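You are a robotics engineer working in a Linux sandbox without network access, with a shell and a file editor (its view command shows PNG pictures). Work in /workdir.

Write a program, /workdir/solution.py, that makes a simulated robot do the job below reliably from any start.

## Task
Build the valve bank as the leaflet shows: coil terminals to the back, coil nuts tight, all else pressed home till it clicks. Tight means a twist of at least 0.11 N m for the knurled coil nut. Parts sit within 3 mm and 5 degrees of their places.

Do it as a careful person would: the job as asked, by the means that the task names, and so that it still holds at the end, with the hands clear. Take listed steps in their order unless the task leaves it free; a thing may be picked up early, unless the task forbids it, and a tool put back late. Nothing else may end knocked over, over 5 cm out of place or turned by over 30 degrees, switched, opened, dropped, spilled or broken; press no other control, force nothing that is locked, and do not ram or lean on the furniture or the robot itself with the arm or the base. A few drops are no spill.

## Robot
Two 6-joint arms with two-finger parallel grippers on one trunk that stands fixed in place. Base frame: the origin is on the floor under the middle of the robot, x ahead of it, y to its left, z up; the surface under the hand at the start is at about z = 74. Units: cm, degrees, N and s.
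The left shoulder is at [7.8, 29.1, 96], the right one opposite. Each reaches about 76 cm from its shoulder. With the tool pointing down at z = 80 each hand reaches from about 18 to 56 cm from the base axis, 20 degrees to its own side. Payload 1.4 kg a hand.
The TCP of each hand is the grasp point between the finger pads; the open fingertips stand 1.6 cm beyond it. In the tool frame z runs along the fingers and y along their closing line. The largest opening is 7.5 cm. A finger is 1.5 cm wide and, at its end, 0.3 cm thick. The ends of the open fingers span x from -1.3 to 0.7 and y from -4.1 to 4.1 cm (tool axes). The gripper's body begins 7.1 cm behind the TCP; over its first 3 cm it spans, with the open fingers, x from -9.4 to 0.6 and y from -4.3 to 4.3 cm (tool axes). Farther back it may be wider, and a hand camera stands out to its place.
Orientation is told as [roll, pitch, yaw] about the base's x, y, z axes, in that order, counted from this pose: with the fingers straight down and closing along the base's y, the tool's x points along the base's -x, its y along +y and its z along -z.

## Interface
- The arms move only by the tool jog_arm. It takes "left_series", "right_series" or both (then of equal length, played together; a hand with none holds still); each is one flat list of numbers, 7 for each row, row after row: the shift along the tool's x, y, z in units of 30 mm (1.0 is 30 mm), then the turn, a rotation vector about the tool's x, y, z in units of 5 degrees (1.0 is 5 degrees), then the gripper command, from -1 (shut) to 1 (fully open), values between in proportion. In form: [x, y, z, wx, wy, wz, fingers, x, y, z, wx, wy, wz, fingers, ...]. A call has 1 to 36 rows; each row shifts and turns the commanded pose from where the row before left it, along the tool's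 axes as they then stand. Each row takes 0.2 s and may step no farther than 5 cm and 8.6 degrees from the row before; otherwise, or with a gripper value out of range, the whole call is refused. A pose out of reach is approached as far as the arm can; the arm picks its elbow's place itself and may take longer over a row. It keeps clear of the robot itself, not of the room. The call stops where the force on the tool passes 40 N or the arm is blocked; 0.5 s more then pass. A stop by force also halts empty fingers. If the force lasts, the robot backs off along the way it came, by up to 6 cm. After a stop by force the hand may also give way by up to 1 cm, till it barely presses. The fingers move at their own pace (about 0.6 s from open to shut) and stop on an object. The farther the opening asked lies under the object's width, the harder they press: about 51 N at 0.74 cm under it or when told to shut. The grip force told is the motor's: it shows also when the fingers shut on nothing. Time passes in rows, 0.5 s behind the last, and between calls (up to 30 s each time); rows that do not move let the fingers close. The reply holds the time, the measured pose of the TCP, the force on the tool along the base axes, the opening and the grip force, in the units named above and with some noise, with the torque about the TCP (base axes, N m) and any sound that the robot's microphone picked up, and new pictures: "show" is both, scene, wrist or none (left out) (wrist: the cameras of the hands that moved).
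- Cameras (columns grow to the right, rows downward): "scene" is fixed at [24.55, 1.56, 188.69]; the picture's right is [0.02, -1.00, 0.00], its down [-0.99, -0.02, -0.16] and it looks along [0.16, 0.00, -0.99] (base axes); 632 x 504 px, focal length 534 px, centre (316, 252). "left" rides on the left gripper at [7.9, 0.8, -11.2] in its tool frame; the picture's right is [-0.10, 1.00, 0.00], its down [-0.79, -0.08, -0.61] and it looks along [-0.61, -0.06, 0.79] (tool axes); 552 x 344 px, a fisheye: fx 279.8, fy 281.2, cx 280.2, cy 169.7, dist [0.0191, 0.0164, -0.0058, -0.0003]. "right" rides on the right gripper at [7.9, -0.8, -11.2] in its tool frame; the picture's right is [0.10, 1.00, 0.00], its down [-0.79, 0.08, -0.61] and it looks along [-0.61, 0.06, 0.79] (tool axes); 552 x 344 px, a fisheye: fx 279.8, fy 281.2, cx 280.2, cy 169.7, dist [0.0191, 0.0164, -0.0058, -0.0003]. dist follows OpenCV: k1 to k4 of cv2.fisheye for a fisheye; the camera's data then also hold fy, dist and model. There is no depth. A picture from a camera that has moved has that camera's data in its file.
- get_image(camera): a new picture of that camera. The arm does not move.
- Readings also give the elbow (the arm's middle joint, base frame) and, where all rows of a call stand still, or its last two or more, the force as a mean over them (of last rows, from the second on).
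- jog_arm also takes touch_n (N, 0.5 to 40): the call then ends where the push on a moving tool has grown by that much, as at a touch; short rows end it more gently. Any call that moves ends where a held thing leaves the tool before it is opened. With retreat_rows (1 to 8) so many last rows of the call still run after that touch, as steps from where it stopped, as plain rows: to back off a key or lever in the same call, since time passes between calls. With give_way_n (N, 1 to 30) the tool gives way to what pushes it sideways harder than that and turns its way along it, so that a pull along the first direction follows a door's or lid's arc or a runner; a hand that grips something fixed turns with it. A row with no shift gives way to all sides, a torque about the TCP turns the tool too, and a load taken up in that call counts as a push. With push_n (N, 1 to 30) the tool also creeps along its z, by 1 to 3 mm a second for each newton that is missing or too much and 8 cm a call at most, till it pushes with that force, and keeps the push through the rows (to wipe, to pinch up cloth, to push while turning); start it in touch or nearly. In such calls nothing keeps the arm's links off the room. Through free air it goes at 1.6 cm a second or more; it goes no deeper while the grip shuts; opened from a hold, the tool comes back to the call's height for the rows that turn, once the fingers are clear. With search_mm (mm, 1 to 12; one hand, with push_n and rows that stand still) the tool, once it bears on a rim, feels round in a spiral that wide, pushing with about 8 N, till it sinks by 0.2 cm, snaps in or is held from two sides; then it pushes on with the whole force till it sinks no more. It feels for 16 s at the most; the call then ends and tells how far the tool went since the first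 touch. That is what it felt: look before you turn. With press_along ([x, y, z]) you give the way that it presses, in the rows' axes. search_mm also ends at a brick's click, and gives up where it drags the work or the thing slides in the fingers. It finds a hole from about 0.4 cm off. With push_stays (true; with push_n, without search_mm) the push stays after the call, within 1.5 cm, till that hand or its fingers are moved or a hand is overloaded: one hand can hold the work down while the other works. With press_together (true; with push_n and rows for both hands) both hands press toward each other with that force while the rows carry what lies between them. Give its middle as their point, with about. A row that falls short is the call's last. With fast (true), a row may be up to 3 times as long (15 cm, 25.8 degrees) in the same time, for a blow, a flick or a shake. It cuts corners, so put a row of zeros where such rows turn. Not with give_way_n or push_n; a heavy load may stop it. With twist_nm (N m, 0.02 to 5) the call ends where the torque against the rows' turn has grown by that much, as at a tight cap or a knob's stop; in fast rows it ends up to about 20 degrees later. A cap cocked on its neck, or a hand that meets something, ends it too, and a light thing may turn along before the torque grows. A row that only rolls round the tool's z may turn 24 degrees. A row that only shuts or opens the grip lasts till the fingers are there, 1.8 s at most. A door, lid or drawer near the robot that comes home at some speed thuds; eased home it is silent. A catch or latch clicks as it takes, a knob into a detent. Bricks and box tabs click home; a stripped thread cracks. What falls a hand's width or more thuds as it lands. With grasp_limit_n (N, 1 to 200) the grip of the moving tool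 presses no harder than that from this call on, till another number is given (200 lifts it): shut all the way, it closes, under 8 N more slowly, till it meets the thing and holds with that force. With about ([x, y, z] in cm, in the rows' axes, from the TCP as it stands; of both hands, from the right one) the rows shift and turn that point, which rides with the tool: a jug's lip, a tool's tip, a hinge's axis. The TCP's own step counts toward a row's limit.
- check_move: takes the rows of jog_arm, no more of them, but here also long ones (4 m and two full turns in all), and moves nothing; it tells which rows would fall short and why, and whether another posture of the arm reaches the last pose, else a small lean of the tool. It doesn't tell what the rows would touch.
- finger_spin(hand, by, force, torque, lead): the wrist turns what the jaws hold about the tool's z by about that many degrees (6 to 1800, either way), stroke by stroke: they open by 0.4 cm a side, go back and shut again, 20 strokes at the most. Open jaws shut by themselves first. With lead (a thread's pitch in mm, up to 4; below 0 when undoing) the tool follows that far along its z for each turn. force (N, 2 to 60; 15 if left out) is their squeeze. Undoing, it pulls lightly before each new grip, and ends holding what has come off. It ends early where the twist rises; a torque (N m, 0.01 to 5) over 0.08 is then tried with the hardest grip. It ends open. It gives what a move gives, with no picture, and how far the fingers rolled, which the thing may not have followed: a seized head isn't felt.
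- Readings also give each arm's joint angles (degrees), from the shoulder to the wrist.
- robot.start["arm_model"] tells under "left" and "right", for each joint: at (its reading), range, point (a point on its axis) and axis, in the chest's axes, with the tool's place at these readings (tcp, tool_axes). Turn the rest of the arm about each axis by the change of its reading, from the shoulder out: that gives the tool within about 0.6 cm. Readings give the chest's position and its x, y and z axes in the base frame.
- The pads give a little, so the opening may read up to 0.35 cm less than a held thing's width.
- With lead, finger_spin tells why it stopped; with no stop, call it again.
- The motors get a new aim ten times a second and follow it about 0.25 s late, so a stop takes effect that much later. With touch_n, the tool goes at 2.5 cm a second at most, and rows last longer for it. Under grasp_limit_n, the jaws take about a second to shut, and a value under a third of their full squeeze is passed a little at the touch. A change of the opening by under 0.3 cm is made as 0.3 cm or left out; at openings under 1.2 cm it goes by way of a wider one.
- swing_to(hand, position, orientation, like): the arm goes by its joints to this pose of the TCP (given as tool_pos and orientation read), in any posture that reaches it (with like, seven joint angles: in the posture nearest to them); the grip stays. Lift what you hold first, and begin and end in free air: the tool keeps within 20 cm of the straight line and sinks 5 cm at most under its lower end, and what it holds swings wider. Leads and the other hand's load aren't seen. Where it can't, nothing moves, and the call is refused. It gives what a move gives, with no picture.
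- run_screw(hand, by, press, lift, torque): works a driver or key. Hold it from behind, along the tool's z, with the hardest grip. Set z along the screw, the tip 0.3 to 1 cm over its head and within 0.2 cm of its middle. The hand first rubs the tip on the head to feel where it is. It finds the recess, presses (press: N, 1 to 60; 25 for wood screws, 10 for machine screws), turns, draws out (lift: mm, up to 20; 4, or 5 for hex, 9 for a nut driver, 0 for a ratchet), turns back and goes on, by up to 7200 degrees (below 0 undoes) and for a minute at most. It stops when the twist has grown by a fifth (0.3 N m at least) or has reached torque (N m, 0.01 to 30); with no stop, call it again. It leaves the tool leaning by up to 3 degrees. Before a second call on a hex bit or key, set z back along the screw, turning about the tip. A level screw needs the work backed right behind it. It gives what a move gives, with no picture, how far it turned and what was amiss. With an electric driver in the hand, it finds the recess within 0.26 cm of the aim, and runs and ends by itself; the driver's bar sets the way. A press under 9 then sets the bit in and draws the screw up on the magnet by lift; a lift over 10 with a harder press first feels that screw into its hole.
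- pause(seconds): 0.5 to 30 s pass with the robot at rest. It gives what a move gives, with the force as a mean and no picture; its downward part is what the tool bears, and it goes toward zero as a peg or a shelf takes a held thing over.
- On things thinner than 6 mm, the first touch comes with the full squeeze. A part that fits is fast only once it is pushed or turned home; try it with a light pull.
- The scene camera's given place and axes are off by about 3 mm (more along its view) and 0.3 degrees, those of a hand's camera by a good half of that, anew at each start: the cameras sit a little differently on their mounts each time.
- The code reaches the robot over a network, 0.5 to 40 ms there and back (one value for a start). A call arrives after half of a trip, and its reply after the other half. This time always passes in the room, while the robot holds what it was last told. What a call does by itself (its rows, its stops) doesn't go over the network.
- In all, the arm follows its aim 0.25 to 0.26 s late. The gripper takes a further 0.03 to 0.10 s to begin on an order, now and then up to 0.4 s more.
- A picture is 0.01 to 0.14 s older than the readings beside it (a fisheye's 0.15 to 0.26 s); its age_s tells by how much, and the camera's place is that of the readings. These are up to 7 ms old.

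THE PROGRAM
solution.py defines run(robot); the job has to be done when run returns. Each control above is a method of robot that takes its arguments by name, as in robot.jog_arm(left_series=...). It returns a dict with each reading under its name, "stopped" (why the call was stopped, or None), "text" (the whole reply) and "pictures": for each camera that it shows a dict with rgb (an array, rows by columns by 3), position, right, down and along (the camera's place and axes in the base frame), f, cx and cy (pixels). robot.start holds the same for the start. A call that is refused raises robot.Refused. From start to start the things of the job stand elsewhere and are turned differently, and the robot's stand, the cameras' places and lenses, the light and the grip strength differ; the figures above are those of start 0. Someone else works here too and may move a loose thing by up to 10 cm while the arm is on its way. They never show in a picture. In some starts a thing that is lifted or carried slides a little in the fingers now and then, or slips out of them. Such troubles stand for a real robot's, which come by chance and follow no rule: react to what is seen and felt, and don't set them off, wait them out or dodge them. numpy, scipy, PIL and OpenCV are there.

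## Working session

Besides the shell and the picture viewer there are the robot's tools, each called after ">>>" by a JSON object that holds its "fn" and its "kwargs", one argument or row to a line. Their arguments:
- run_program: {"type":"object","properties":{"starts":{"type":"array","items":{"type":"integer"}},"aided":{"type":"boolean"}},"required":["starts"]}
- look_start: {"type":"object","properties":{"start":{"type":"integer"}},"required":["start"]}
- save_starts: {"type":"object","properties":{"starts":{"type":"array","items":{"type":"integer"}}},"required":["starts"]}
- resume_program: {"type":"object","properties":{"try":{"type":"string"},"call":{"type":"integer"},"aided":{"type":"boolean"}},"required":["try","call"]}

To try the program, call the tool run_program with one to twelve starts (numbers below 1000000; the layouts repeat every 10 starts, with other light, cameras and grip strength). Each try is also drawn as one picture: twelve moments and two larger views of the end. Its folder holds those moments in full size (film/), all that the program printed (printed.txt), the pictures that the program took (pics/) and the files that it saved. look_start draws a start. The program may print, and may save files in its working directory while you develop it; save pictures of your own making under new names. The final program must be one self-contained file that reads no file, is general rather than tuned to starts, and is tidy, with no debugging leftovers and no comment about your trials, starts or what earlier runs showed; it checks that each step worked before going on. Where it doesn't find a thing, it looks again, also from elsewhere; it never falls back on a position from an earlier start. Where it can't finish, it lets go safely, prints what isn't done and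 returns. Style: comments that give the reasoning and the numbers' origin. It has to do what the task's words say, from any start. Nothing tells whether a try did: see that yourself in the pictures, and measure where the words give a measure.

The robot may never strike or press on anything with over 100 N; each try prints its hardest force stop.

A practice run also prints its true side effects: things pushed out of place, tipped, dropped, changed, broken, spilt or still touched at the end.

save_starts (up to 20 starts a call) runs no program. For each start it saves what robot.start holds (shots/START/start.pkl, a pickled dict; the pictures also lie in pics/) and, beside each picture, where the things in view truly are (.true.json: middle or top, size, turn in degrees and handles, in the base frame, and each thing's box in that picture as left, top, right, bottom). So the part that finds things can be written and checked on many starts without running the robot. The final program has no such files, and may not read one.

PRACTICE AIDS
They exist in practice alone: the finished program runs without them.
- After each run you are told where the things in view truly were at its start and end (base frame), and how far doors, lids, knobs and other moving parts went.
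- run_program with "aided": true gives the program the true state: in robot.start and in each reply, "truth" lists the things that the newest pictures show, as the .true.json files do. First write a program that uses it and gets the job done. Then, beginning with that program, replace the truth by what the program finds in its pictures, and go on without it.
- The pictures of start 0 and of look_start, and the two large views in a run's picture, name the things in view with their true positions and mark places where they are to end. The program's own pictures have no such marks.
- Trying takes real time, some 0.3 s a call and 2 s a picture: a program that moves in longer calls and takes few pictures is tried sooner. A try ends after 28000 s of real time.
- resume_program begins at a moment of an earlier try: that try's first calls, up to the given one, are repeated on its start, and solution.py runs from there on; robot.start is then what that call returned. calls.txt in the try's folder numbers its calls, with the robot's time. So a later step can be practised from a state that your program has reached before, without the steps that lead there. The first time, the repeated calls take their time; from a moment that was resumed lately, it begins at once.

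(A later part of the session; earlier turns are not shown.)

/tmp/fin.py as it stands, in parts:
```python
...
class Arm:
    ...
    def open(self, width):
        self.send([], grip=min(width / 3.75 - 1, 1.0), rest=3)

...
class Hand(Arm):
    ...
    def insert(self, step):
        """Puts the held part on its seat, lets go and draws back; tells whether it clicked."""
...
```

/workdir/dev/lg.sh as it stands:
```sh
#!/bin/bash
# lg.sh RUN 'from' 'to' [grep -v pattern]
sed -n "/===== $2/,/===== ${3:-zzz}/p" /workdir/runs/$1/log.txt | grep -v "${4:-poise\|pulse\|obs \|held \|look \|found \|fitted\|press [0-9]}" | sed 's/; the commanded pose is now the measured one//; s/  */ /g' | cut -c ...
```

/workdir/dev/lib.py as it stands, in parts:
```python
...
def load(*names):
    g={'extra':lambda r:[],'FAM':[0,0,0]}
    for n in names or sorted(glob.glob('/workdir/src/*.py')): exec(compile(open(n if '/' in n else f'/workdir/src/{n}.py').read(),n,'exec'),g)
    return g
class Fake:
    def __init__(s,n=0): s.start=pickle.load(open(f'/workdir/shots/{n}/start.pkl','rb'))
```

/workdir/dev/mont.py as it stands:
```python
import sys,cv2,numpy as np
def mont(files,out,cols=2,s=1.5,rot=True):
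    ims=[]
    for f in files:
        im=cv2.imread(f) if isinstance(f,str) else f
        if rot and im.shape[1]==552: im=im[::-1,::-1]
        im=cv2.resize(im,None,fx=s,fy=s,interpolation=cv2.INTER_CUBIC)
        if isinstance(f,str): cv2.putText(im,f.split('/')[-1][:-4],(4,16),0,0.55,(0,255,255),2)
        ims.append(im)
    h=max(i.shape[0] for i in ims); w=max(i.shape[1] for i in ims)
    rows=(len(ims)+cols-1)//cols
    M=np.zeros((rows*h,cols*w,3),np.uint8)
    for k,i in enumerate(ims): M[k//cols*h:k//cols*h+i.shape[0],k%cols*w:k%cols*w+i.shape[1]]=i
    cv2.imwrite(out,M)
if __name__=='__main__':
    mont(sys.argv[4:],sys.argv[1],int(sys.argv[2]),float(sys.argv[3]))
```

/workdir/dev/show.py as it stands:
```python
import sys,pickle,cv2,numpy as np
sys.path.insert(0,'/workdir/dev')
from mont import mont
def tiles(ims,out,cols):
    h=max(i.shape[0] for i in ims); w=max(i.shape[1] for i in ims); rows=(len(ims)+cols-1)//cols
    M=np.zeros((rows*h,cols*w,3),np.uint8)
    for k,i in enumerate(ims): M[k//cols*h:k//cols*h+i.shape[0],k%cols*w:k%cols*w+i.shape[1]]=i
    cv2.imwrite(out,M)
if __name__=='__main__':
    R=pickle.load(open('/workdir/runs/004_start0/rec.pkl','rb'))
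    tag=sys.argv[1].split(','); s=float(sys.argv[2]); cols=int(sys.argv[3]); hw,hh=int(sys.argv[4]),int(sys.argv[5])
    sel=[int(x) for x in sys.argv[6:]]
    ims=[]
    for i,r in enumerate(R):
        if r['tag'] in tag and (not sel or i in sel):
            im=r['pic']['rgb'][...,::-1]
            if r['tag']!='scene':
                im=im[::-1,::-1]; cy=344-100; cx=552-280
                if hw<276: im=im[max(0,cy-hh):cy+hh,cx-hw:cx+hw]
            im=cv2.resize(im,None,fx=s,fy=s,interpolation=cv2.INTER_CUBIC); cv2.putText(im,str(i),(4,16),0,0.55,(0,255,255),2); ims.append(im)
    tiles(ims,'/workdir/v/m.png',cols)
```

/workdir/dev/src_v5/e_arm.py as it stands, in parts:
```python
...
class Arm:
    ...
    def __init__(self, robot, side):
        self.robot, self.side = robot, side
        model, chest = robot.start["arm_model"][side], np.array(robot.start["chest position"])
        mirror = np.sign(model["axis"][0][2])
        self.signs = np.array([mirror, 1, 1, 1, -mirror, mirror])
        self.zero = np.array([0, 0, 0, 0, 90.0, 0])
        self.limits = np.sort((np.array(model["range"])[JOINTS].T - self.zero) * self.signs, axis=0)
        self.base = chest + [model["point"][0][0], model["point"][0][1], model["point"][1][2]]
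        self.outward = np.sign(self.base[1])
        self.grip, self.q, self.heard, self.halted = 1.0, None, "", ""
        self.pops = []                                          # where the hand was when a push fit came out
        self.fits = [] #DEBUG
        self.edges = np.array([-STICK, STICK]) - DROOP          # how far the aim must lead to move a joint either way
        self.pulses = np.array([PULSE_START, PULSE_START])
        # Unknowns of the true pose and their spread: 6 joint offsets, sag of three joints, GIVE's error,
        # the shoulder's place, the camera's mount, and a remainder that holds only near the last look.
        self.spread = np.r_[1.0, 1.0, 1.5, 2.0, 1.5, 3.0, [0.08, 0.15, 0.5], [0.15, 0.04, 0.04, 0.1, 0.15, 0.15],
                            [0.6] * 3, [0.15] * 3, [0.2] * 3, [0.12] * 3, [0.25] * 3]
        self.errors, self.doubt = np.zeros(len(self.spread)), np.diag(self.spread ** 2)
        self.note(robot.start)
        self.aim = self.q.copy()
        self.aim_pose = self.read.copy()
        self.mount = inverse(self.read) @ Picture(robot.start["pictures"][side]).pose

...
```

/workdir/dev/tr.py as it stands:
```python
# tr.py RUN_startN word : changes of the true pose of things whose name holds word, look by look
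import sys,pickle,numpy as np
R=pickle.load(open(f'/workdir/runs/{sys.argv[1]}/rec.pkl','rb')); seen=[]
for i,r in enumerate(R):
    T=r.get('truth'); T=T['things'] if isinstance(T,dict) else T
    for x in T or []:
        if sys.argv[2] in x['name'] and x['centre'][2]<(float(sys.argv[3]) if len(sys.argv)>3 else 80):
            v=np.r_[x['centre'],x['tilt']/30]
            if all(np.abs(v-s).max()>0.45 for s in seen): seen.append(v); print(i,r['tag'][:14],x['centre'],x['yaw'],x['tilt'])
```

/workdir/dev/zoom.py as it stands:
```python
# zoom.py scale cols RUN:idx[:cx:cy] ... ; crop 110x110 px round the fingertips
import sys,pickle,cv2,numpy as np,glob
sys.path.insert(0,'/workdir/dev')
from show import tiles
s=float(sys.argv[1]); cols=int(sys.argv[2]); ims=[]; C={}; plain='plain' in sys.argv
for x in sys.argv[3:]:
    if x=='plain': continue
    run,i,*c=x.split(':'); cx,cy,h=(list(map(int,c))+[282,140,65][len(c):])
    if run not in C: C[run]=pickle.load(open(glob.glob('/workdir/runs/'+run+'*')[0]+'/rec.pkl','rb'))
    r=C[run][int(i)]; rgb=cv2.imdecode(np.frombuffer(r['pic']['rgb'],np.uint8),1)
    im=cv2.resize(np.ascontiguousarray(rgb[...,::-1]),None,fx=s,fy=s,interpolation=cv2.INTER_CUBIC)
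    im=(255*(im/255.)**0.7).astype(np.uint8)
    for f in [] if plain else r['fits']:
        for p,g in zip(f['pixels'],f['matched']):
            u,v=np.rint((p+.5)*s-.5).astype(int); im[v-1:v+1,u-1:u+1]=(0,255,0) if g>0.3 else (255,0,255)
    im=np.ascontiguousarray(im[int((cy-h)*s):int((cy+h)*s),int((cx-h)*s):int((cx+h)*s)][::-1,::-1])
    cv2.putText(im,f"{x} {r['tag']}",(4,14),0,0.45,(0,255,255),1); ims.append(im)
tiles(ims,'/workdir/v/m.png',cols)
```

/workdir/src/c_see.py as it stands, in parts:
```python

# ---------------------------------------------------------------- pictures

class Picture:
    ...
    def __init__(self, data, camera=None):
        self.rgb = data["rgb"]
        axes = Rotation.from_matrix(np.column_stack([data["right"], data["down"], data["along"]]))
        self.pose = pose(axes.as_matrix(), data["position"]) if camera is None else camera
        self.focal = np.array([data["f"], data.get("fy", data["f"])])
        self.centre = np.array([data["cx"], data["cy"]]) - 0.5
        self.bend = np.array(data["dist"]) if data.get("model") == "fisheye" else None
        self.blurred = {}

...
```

```bash
cd /workdir; python3 - <<'E'
import pickle,cv2,numpy as np,sys,json
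sys.path.insert(0,'dev')
from show import tiles
np.set_printoptions(precision=2,suppress=True,linewidth=200)
ims=[]
for n in range(50):
    S=pickle.load(open(f'shots/{n}/start.pkl','rb')); p=S['pictures']['scene']; l=S['pictures']['left']
    print(n,np.round(p['position']),np.array(p['along']),round(p['f']),p['rgb'].shape[:2],p.get('model'),'| L',round(l['f']),l['rgb'].shape[:2],l.get('model'),np.array(S['chest position']).round(1))
    if n>=10:
        im=cv2.resize(p['rgb'][...,::-1],(250,200),interpolation=cv2.INTER_AREA); cv2.putText(im,str(n),(4,16),0,0.55,(0,255,255),2); ims.append(im)
tiles(ims,'/workdir/v/m.png',8)
E
```

```text
0 [ 25.   2. 189.] [ 0.16  0.   -0.99] 534 (504, 632) None | L 280 (344, 552) fisheye [ 0.  0. 96.]
1 [ 27.  19. 191.] [ 0.12 -0.17 -0.98] 517 (504, 632) None | L 280 (344, 552) fisheye [ 0.  0. 96.]
2 [  8.  -4. 227.] [ 0.27  0.04 -0.96] 692 (504, 632) None | L 280 (344, 552) fisheye [ 0. -0. 96.]
3 [  7. -14. 225.] [ 0.24  0.13 -0.96] 692 (504, 632) None | L 280 (344, 552) fisheye [ 0.  0. 96.]
4 [ 22.  -4. 194.] [ 0.2   0.03 -0.98] 505 (504, 632) None | L 280 (344, 552) fisheye [ 0.  0. 96.]
5 [  7. -10. 195.] [ 0.32  0.1  -0.94] 544 (504, 632) None | L 280 (344, 552) fisheye [ 0. -0. 96.]
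6 [  4. -32. 224.] [ 0.27  0.2  -0.94] 692 (504, 632) None | L 280 (344, 552) fisheye [ 0. -0. 96.]
7 [ 15.  -8. 189.] [ 0.27  0.02 -0.96] 524 (504, 632) None | L 280 (344, 552) fisheye [-0.  0. 96.]
8 [ 17.   1. 191.] [ 0.22 -0.1  -0.97] 530 (504, 632) None | L 280 (344, 552) fisheye [-0. -0. 96.]
9 [ 18.  -2. 196.] [ 0.22 -0.03 -0.97] 503 (504, 632) None | L 280 (344, 552) fisheye [-0.  0. 96.]
10 [ 10.  36. 216.] [ 0.22 -0.21 -0.95] 670 (504, 632) None | L 280 (344, 552) fisheye [-0.  0. 96.]
11 [  4.   1. 185.] [ 0.37  0.01 -0.93] 588 (504, 632) None | L 280 (344, 552) fisheye [ 0. -0. 96.]
12 [ -1.  14. 223.] [ 0.32 -0.08 -0.94] 692 (504, 632) None | L 280 (344, 552) fisheye [-0.  0. 96.]
13 [ -4. -81. 192.] [ 0.32  0.54 -0.78] 692 (504, 632) None | L 280 (344, 552) fisheye [ 0.  0. 96.]
14 [ 18.  -0. 193.] [ 0.27 -0.03 -0.96] 505 (504, 632) None | L 280 (344, 552) fisheye [ 0. -0. 96.]
15 [ -0.   6. 192.] [ 0.37 -0.05 -0.93] 611 (504, 632) None | L 280 (344, 552) fisheye [ 0. -0. 96.]
16 [ -7. -90. 188.] [ 0.38  0.56 -0.74] 692 (504, 632) None | L 280 (344, 552) fisheye [ 0.  0. 96.]
17 [ 25. -31. 189.] [ 0.18  0.18 -0.97] 503 (504, 632) None | L 280 (344, 552) fisheye [ 0.  0. 96.]
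18 [ 11.   7. 188.] [ 0.27 -0.15 -0.95] 545 (504, 632) None | L 280 (344, 552) fisheye [-0. -0. 96.]
19 [  3. -27. 229.] [ 0.29  0.1  -0.95] 692 (504, 632) None | L 280 (344, 552) fisheye [ 0. -0. 96.]
20 [ 20.   2. 188.] [ 0.18  0.03 -0.98] 508 (504, 632) None | L 280 (344, 552) fisheye [-0. -0. 96.]
21 [ 19. -18. 188.] [ 0.18  0.15 -0.97] 505 (504, 632) None | L 280 (344, 552) fisheye [ 0. -0. 96.]
22 [ 23. -20. 192.] [ 0.19  0.21 -0.96] 507 (504, 632) None | L 280 (344, 552) fisheye [-0. -0. 96.]
23 [ 19.  61. 174.] [ 0.29 -0.45 -0.84] 627 (504, 632) None | L 280 (344, 552) fisheye [-0.  0. 96.]
24 [ 20.  -2. 194.] [ 0.25 -0.01 -0.97] 508 (504, 632) None | L 280 (344, 552) fisheye [ 0. -0. 96.]
25 [  6. -14. 194.] [ 0.32  0.06 -0.94] 639 (504, 632) None | L 280 (344, 552) fisheye [-0. -0. 96.]
26 [ 17. -30. 186.] [ 0.33  0.15 -0.93] 620 (504, 632) None | L 280 (344, 552) fisheye [ 0.  0. 96.]
27 [ 18.  -9. 190.] [ 0.24  0.04 -0.97] 532 (504, 632) None | L 280 (344, 552) fisheye [-0.  0. 96.]
28 [  -8. -133.  130.] [ 0.43  0.83 -0.37] 692 (504, 632) None | L 280 (344, 552) fisheye [-0.  0. 96.]
29 [  7. -39. 191.] [ 0.34  0.26 -0.9 ] 516 (504, 632) None | L 280 (344, 552) fisheye [ 0.  0. 96.]
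30 [ 25.  14. 188.] [ 0.14 -0.12 -0.98] 504 (504, 632) None | L 280 (344, 552) fisheye [ 0.  0. 96.]
31 [ 28.  10. 192.] [ 0.16 -0.05 -0.99] 556 (504, 632) None | L 280 (344, 552) fisheye [ 0.  0. 96.]
32 [ 19. -13. 193.] [ 0.26  0.11 -0.96] 595 (504, 632) None | L 280 (344, 552) fisheye [ 0.  0. 96.]
33 [ 12. -16. 189.] [ 0.29  0.14 -0.95] 586 (504, 632) None | L 280 (344, 552) fisheye [ 0. -0. 96.]
34 [-17. -82. 191.] [ 0.42  0.49 -0.76] 658 (504, 632) None | L 280 (344, 552) fisheye [ 0.  0. 96.]
35 [  8. -64. 174.] [ 0.32  0.51 -0.8 ] 536 (504, 632) None | L 280 (344, 552) fisheye [ 0. -0. 96.]
36 [ 21. -16. 194.] [ 0.18  0.13 -0.97] 518 (504, 632) None | L 280 (344, 552) fisheye [-0.  0. 96.]
37 [ 14. -12. 189.] [ 0.27  0.07 -0.96] 526 (504, 632) None | L 280 (344, 552) fisheye [-0. -0. 96.]
38 [ 20. -18. 192.] [ 0.22  0.13 -0.97] 511 (504, 632) None | L 280 (344, 552) fisheye [-0. -0. 96.]
39 [ 20.   3. 195.] [ 0.2  -0.08 -0.98] 565 (504, 632) None | L 280 (344, 552) fisheye [ 0.  0. 96.]
40 [ 25.  -2. 189.] [ 0.11  0.05 -0.99] 477 (504, 632) None | L 280 (344, 552) fisheye [-0. -0. 96.]
41 [ 14. -23. 186.] [ 0.26  0.22 -0.94] 571 (504, 632) None | L 280 (344, 552) fisheye [-0. -0. 96.]
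42 [ 23. -30. 190.] [ 0.21  0.28 -0.94] 491 (504, 632) None | L 280 (344, 552) fisheye [ 0. -0. 96.]
43 [ 23.  21. 192.] [ 0.23 -0.11 -0.97] 592 (504, 632) None | L 280 (344, 552) fisheye [-0. -0. 96.]
44 [  4.  28. 221.] [ 0.32 -0.24 -0.92] 681 (504, 632) None | L 280 (344, 552) fisheye [ 0.  0. 96.]
45 [ 16. -33. 192.] [ 0.27  0.27 -0.92] 583 (504, 632) None | L 280 (344, 552) fisheye [ 0. -0. 96.]
46 [  2.  -2. 226.] [ 0.29 -0.04 -0.96] 692 (504, 632) None | L 280 (344, 552) fisheye [-0.  0. 96.]
47 [  9. -29. 222.] [ 0.26  0.15 -0.96] 692 (504, 632) None | L 280 (344, 552) fisheye [-0. -0. 96.]
48 [ -8.  36. 167.] [ 0.48 -0.43 -0.76] 611 (504, 632) None | L 280 (344, 552) fisheye [-0. -0. 96.]
49 [  7.  93. 172.] [ 0.32 -0.68 -0.66] 692 (504, 632) None | L 280 (344, 552) fisheye [ 0. -0. 96.]
```

View /workdir/v/m.png

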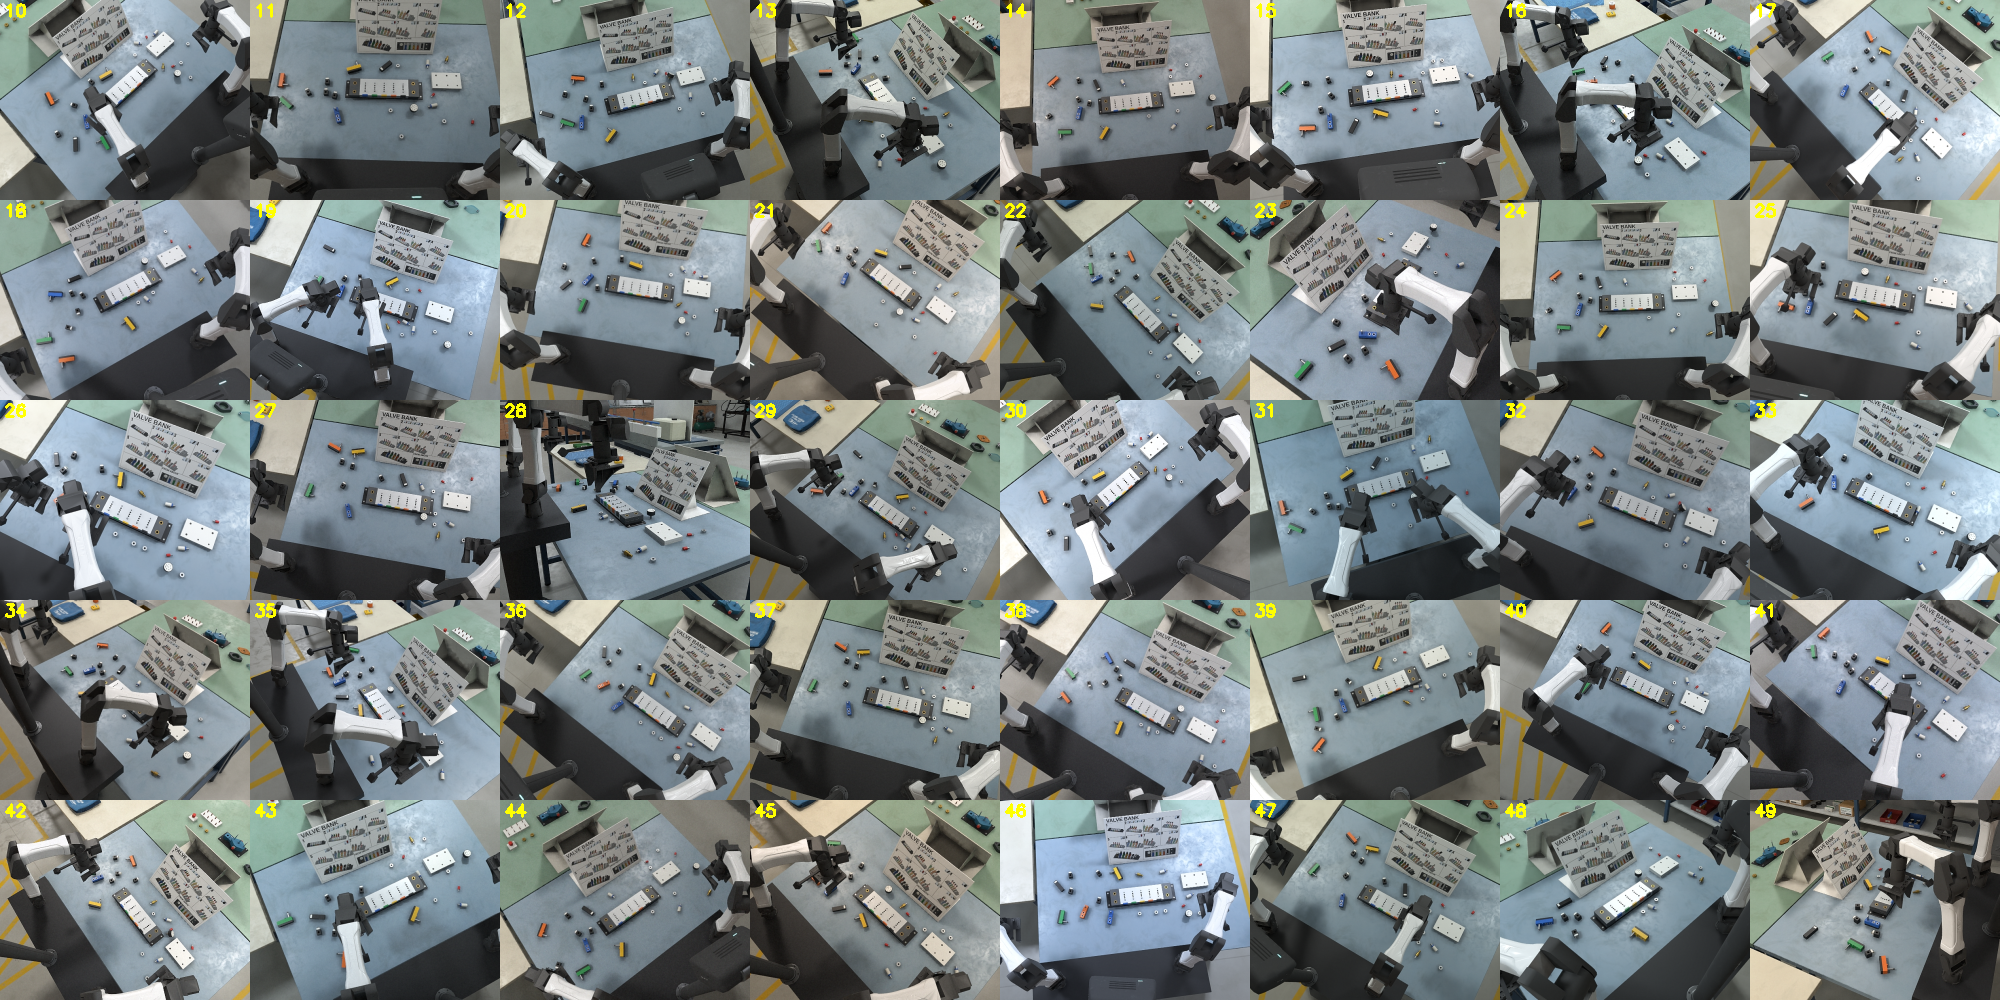

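```bash
cd /workdir; W=200 dev/lg.sh 029_start16 'yellow valve' 'orange valve' 'pulse\|obs \|found \|rest \|later\|poise\|lower' | sed -n '8,52p'; python3 dev/tr.py 029_start16 yellow 90
```

```text
 grasp yellow valve width 0.76 0.78 60.2 [ 0.41 0.01 0.17 -0.5 -0.73 0.61]
 look 39 pick yellow valve 540.8
 held 0 0.0 0.75 477 [ 0.05 0.01 -0. -0.18 0.37 -0.39]
 look 40 put 550.0
 held 0 0.0 0.79 456 [-0.07 -0.03 -0.01 -0.48 0.97 -0.07]
 pick yellow valve R [ 37. -50.96 77. ] lean 20.0 yaw -75.2 w 2.2 $ 0.11 0.62 True False
 look 41 pick yellow valve 579.4
 find yellow valve [ 0.82 -1.24 0. ] 0
 pick yellow valve R [ 37.65 -51.91 77. ] lean 20.0 yaw -74.83 w 2.2 $ 0.11 0.62 True False
 look 42 pick yellow valve 584.2
 touch False 0.61 0.55
 grasp yellow valve width 2.18 2.2 60.2 [0.04 0.17 0.07 0.44 0.11 0.27]
 look 43 pick yellow valve 597.3
 held 0 0.0 0.32 738 [ 0.09 -0.22 0.19 1.07 0.5 0.14]
 look 44 insert yellow valve 605.3
 held 0 0.0 0.38 688 [-0.04 -0.01 -0.1 0.19 1.28 0.18]
 look 45 insert yellow valve 615.9
 held 0 0.0 0.47 715 [-0.04 -0.04 -0.02 -0.12 0.69 0.93]
 look 46 insert yellow valve 619.5
 held 0 0.0 0.44 712 [ 0.01 -0.01 0.02 -0.04 -0.3 0.03]
 entry 2 [ 0.09 0.18 0.35 -0.29 0.68 0.11]
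 press 4 [ 49.3 -15.68 78.03] [0.5, -0.1, 7.7] 2.18 
 press 8 [ 49.36 -15.62 78.07] [0.9, 0.2, 10.6] 2.18 
 press 12 [ 49.35 -15.58 78.06] [1.2, -0.4, 14.8] 2.18 
 press 16 [ 49.29 -15.64 78. ] [0.6, 0.6, 19.0] 2.18 
 press 20 [ 49.16 -15.67 77.89] [0.4, 0.2, 21.1] 2.18 
 press 120 [ 49.04 -15.74 77.7 ] [-0.6, -0.2, 22.9] 2.18 
 press 24 [ 48.97 -15.72 77.4 ] [2.7, 0.4, 26.6] 2.18 
 press 124 [ 49. -15.73 77.43] [-0.2, -0.4, 25.6] 2.18 
 look 47 insert yellow valve 636.8
 held 0 0.0 0.37 708 [-0.02 0.01 0.2 -0.13 0.61 -0.26]
 pressed yellow valve True False [-0.3 0.08 0.51 -0.89 2.28 -0.1 ]
 look 48 check yellow valve 643.4
 fitted yellow valve 0.8 0.44 663 [ 0.03 0.03 0.75 -1.95 1.35 -1.18]
 off yellow valve [ 0.03 0.03 0.75 -1.95 1.35 -1.18] []
 tap right 1.0 lean 10.0 yaw 90.0
 look 49 tap 652.3
 press 5 [ 49.98 -15.6 83.96] [-3.5, 0.7, 10.9] 0.63 
 press 10 [ 50.02 -15.53 83.99] [-1.0, -0.1, 14.7] 0.63 
 press 15 [ 50.03 -15.6 84.02] [-2.8, -0.6, 18.3] 0.63 
 press 20 [ 50.1 -15.53 84.02] [-3.1, 0.6, 24.4] 0.63 
 press 120 [ 50. -11.19 81.61] [1.4, 6.0, 14.8] 0.65 
 press 24 [ 49.82 -11.3 81.23] [-1.4, 0.4, 25.9] 0.65 
 press 124 [ 49.85 -11.19 81.44] [1.9, 1.9, 26.3] 0.67 
 press 28 [ 49.7 -11.07 80.99] [0.6, 1.8, 30.1] 0.67 
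0 survey [63.0, -3.9, 75.1] -66.0 90
10 put [29.1, -47.1, 77.1] -144.0 89
11 pick coil [29.9, -47.4, 75.1] 156.0 90
40 put [34.6, -51.5, 78.4] -166.0 1
41 pick yellow va [36.4, -51.9, 77.7] -164.0 11
44 insert yellow  [47.6, -16.5, 83.8] -89.0 3
45 insert yellow  [47.6, -17.0, 82.4] -90.0 4
47 insert yellow  [47.1, -16.8, 81.4] -91.0 0
50 check yellow v [46.3, -14.0, 80.4] -99.0 50
```

```bash
cd /workdir; python3 dev/zoom.py 2.2 4 029_start16:41:282:130:110 029_start16:42:282:130:110 029_start16:43:282:130:110 029_start16:44:282:130:110 029_start16:46:282:130:110 029_start16:47:282:130:110 029_start16:48:282:130:110 029_start16:49:282:130:110;  W=200 dev/lg.sh 029_start16 'yellow valve' 'orange valve' 'pulse\|found \|later\|poise\|lower' | sed -n '/look 41/,/look 44/p'
```

```text
 look 41 pick yellow valve 579.4
 rest 0 49.24 2.08 0.46 494
 rest 2 41.9 1.22 0.17 425
 rest 1 34.14 0.98 0.2 416
 find yellow valve [ 0.82 -1.24 0. ] 0
 obs 1 5.0 reach 21 share 0.44 241 [-0.26 0.4 0.07 -0.03 0.05 0.17]
 pick yellow valve R [ 37.65 -51.91 77. ] lean 20.0 yaw -74.83 w 2.2 $ 0.11 0.62 True False
 look 42 pick yellow valve 584.2
 obs 1 5.0 reach 23 share 0.41 263 [-0.01 0.08 0.03 -0.01 0.04 -1.33]
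 touch False 0.61 0.55
 grasp yellow valve width 2.18 2.2 60.2 [0.04 0.17 0.07 0.44 0.11 0.27]
 look 43 pick yellow valve 597.3
 held 0 0.0 0.32 738 [ 0.09 -0.22 0.19 1.07 0.5 0.14]
 look 44 insert yellow valve 605.3
```

View /workdir/v/m.png

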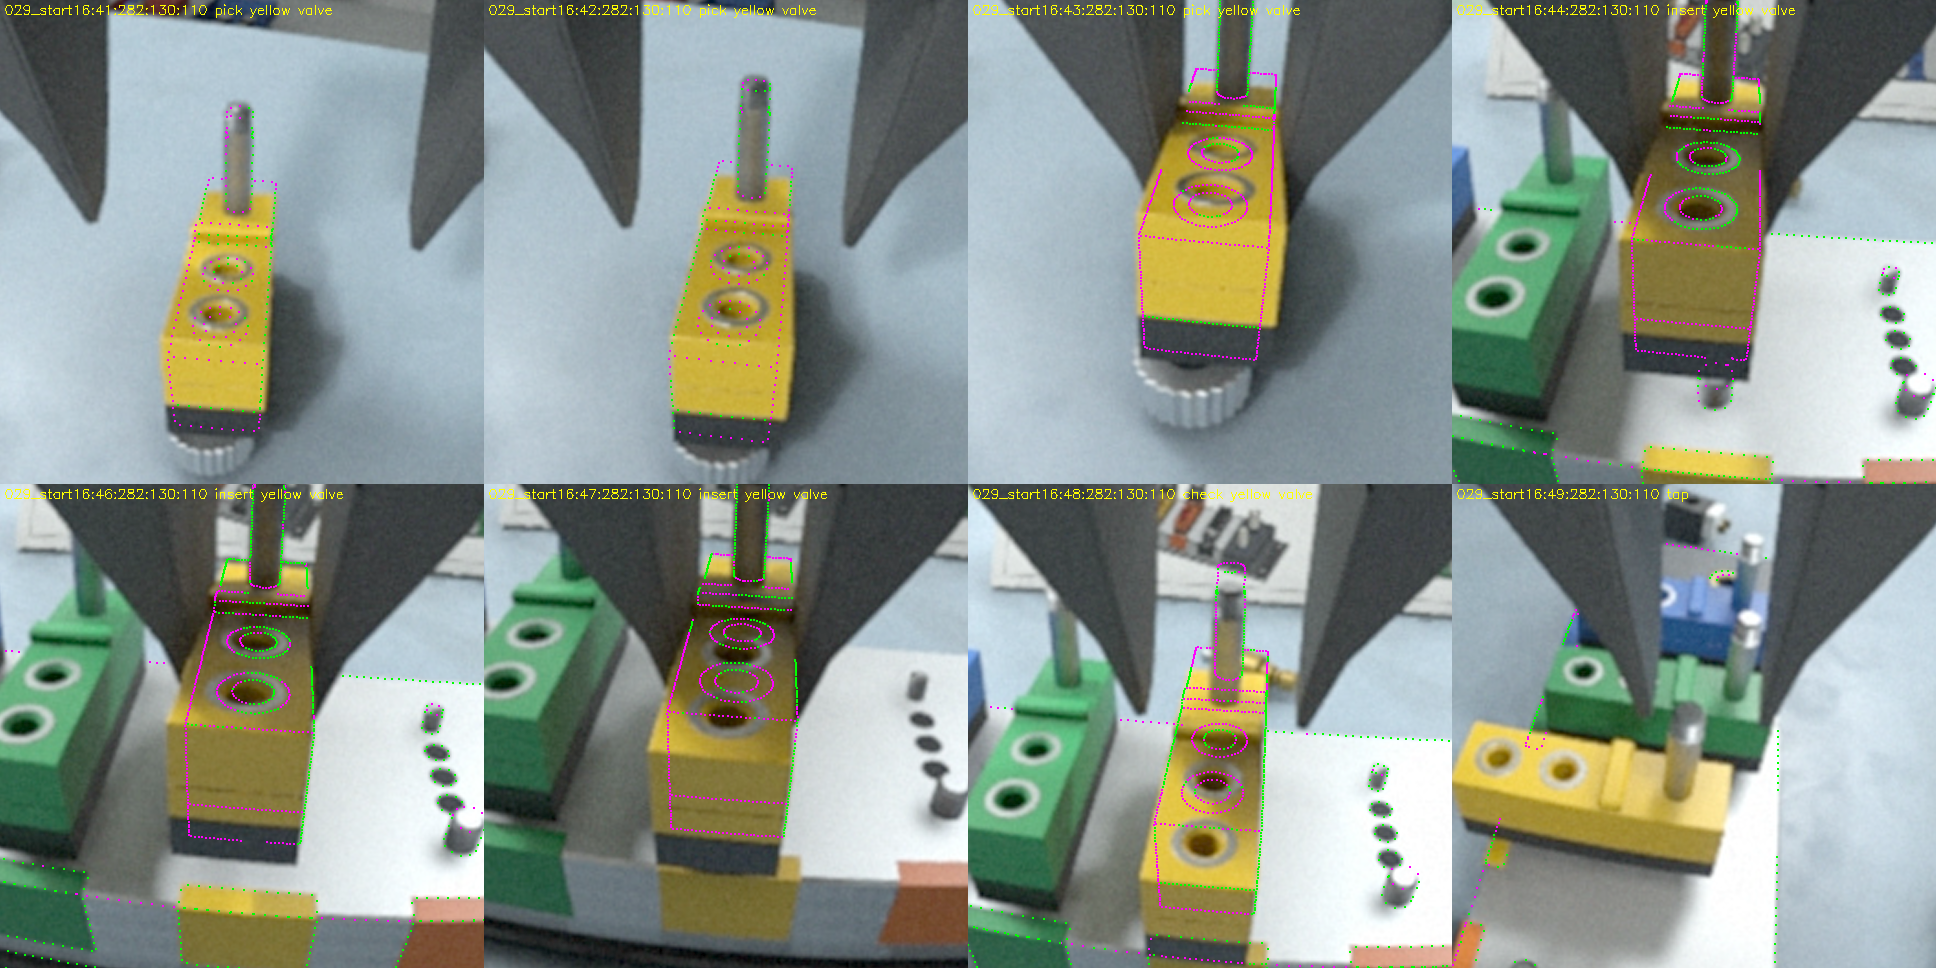

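```bash
cd /workdir; W=200 dev/lg.sh 029_start17 'stopper in the orange' 'back silencer' 'pulse\|obs \|found \|rest \|later\|find' | head -90; python3 dev/tr.py 029_start17 stopper 90
```

```text
===== stopper in the orange valve 1648.8 3012.1 1965
 pick stopper R [ 64.52 -57.96 74.63] lean 50.0 yaw 15.51 w 1.27 $ 5.51 13.83 True False
 look 230 pick stopper 3021.6
 look 231 confirm stopper 3026.8
 pick stopper R [ 64.4 -57.7 74.63] lean 50.0 yaw 18.65 w 1.27 $ 2.64 10.96 True False
 look 232 pick stopper 3032.1
 pick stopper R [ 64.07 -58.08 74.63] lean 50.0 yaw 26.55 w 1.27 $ 5.05 13.38 True False
 look 233 pick stopper 3036.2
 poise 0.02 [-0.14 0.02 0. 0.93 0.44 -0.37] [-0.06 -0.19 0.28 -0.24 -0.37 -0.04]
 poise 0.96 [-0.28 0.2 0. 1.04 0.56 -0.31] [-0.01 1.1 0.23 -1.13 -0.35 -0.02]
 poise 0.81 [-0.14 0.04 0. 0.53 -0. -0.18] [-0.06 -0.53 0.24 0. 0.07 -0.32]
 poise 0.82 [ 0.12 -0.12 0. 0.26 -0.66 -0.11] [-0.05 0.09 -0.62 -0.29 0.1 -0.23]
 poise 1.07 [-0.09 0.03 0. 0.54 -0.41 -0.05] [-0.04 -0.61 0.88 -0.71 0.08 -0.31]
 lower 0.67 0.63 [-0.01 1.01 -0.91 -0.11 -0.05 -0.12] [-1.91 1.27]
 poise -0.19 [-0.1 0.05 0. 0.79 -0.2 -0.18] [-0.01 -0.35 -0.06 -0.17 0.06 -0.29]
 lower -0.79 -0.74 [ 0. -0.5 -0.22 -0.24 0.03 -0. ] [-1.91 1.27]
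 poise 0.37 [-0.21 0.19 0. 1.01 0.11 -0.22] [-0.03 -0.2 -0.02 -0.13 0.05 -0.22]
 poise 0.31 [-0.1 0.11 0. 0.65 -0.31 -0.07] [-0.02 -0.48 0.26 -0.07 0.25 -0.3 ]
 lower 1.2 1.13 [ 0.04 0.35 0.81 -0.15 -0.01 -0.02] [-1.91 1.27]
 touch True 0.12 -0.47
 grasp stopper width 1.16 1.27 54.0 [ 0.09 -0.15 0.55 0.3 -0.44 -0.18]
 look 234 pick stopper 3055.7
 held 0 0.0 0.2 34 [ 0.05 0.02 0. -0. 0.01 0.01]
 held 12 0.0 0.61 31 [ 0.03 0.01 -0.15 -5.51 10.92 -0.04]
 look 235 insert stopper in the orange valve 3066.1
 held 0 0.0 0.45 34 [ 0. 0.02 -0.21 -0.51 -0.28 -0.03]
 held 0 1.2 0.72 30 [ 0.12 -0.06 -1.05 -0.41 -0.25 -0.02]
 poise 1.39 [-0.94 0.26 0. 0.76 2.46 0.37] [ 0. -0.16 -0.17 0.13 0.06 -0.25]
 poise 0.43 [ 0.04 0.09 0. -0.14 0.41 -0.62] [ 0.1 1.06 -1.01 1.09 1.03 -0.75]
 poise 0.53 [-0.16 -0.05 0. -0.45 0.64 -0.26] [-0.03 -0.28 0.03 0.06 -0.1 -0.39]
 poise 0.52 [-0.07 0.07 0. -0.06 0.44 -0.27] [-0. -0.27 -0.13 0.02 0.26 -0.34]
 poise 0.56 [-0. 0.06 0. -0.18 0.19 -0.16] [ 0.02 -0.33 -0.09 -0.17 0.15 -0.26]
 look 236 insert stopper in the orange valve 3072.0
 held 0 0.0 0.8 30 [0. 0.02 0.09 0.14 0.06 0.02]
 poise 0.7 [ 0.02 0. 0. -0.28 -0.19 -0.08] [ 0.03 -0.32 -0.12 -0.16 0.06 -0.32]
 entry 1 [ 0.26 -0.03 0.69 0.19 -0.82 -0.01]
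 lower 1.89 2.91 [-0.03 1.36 0.16 -0.14 0.52 -0.04] [-1.91 1.25]
 press 4 [ 45.75 -23. 80.26] [2.8, -1.0, 7.0] 1.13 
 !! ['stopped in row 1 (right hand): the held thing left the tool']
 press 8 [ 45.57 -24.19 77.88] [3.1, 0.0, 0.7] 0.0 stopped in row 1 (right hand): the held thing left the tool
SNAG stopper in the orange valve Snag('the part slipped out of the fingers') ['insert', 'enter', 'inside', 'check_load']
 look 237 survey
 look 238 confirm stopper 3097.7
== hard stopper [81.07 18.65 74.63] 39.95 inf [-11.31 11.31 0. ]
== drag stopper [81.07 18.65 74.63] [-11.31 11.31 0. ] lean 60.0 [ 0.5 0.43 0.75 0.87 -0.25 -0.43 -0. 0.87 -0.5 ]
 look 239 drag 3135.9
 poise 2.34 [ 1.64 1.32 0. -0.72 -4.72 0.87] [ 0.08 -0.51 0.2 0.06 -0.1 0.07]
 poise 2.67 [ 0.01 0.19 0. -0.18 1.37 0.97] [ 0.31 5.55 -8.32 6.58 -0.29 -0.72]
 !! ['stopped in row 1 (left hand): the force on the tool passed its limit at 40 N (the readings are from after the stop)']
SNAG stopper in the orange valve Snag('the arm was stopped') ['place', 'make_way', 'drag', 'poise']
 look 240 survey
 look 241 confirm stopper 3169.2
 look 242 confirm stopper 3174.7
== hard stopper [81.06 18.75 74.63] 39.5 inf [-11.31 11.31 0. ]
== drag stopper [81.06 18.75 74.63] [-11.31 11.31 0. ] lean 60.0 [ 0.5 0.43 0.75 0.87 -0.25 -0.43 -0. 0.87 -0.5 ]
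 look 243 drag 3214.1
 poise 4.09 [ 1.3 0.76 0. -0.45 -4.2 0.46] [ 0.07 0.17 0.2 -0.13 -0.09 0.06]
 poise 1.27 [ 0.23 0.12 0. -0.15 0.37 0.06] [ 0.49 5.28 -8.97 5.63 -0.27 -0.03]
 !! ['stopped in row 1 (left hand): the force on the tool passed its limit at 40 N (the readings are from after the stop)']
SNAG stopper in the orange valve Snag('the arm was stopped') ['place', 'make_way', 'drag', 'poise']
 look 244 survey
 look 245 confirm stopper 3247.6
== hard stopper [81.19 18.66 74.63] 40.0 inf None
SNAG stopper in the orange valve Snag('no hand can take it') ['attempt', '<lambda>', 'place', 'make_way']
 look 246 survey
 look 247 confirm stopper 3289.7
== hard stopper [81.18 18.62 74.63] 40.0 inf None
SNAG stopper in the orange valve Snag('no hand can take it') ['attempt', '<lambda>', 'place', 'make_way']
 look 248 survey
 look 249 confirm stopper 3331.9
== hard stopper [81.26 18.66 74.63] 40.0 inf None
SNAG stopper in the orange valve Snag('no hand can take it') ['attempt', '<lambda>', 'place', 'make_way']
 look 250 survey
 look 251 confirm stopper 3375.2
 look 252 confirm stopper 3380.6
== hard stopper [81.19 18.67 74.63] 40.0 inf None
SNAG stopper in the orange valve Snag('no hand can take it') ['attempt', '<lambda>', 'place', 'make_way']
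 look 253 survey
 look 254 confirm stopper 3423.4
== hard stopper [81.17 18.66 74.63] 40.0 inf None
SNAG stopper in the orange valve Snag('no hand can take it') ['attempt', '<lambda>', 'place', 'make_way']
===== back silencer 3423.4 3083.5 2277
0 survey [64.2, -41.4, 74.6] -115.0 90
0 survey [69.4, -57.6, 74.6] -12.0 90
19 survey [64.8, -56.3, 74.6] 115.0 90
222 put [36.2, -5.5, 76.7] 59.0 89
223 pick stopper [36.8, -5.0, 74.7] 61.0 90
226 insert stopper [46.4, -16.2, 84.7] 162.0 4
227 insert stopper [46.0, -16.7, 82.9] 162.0 2
229 check stopper  [45.8, -17.0, 80.8] 161.0 0
234 pick stopper [64.7, -55.8, 74.8] 124.0 89
235 insert stopper [47.3, -22.2, 83.4] 12.0 17
236 insert stopper [46.2, -22.0, 82.5] 12.0 13
237 survey [81.5, 20.3, 74.7] 14.0 90
```

```bash
cd /workdir; wc -l src/*.py dev/rec.py; ls; ls runs 2>/dev/null | tail -20
```

```text
    75 src/a_head.py
   189 src/b_shape.py
   292 src/c_see.py
   385 src/e_arm.py
   141 src/f_room.py
   251 src/g_plan.py
   541 src/h_hand.py
   382 src/i_job.py
    25 dev/rec.py
  2281 total
__pycache__
dev
pics
runs
shots
solution.py
src
start0
v
026_start1
026_start7
026_start8
026_start9
027_start4
027_start5
027_start6
027_start8
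028_start0
028_start1
028_start7
028_start8
029_start10
029_start11
029_start12
029_start13
029_start16
029_start17
029_start18
029_start19
```

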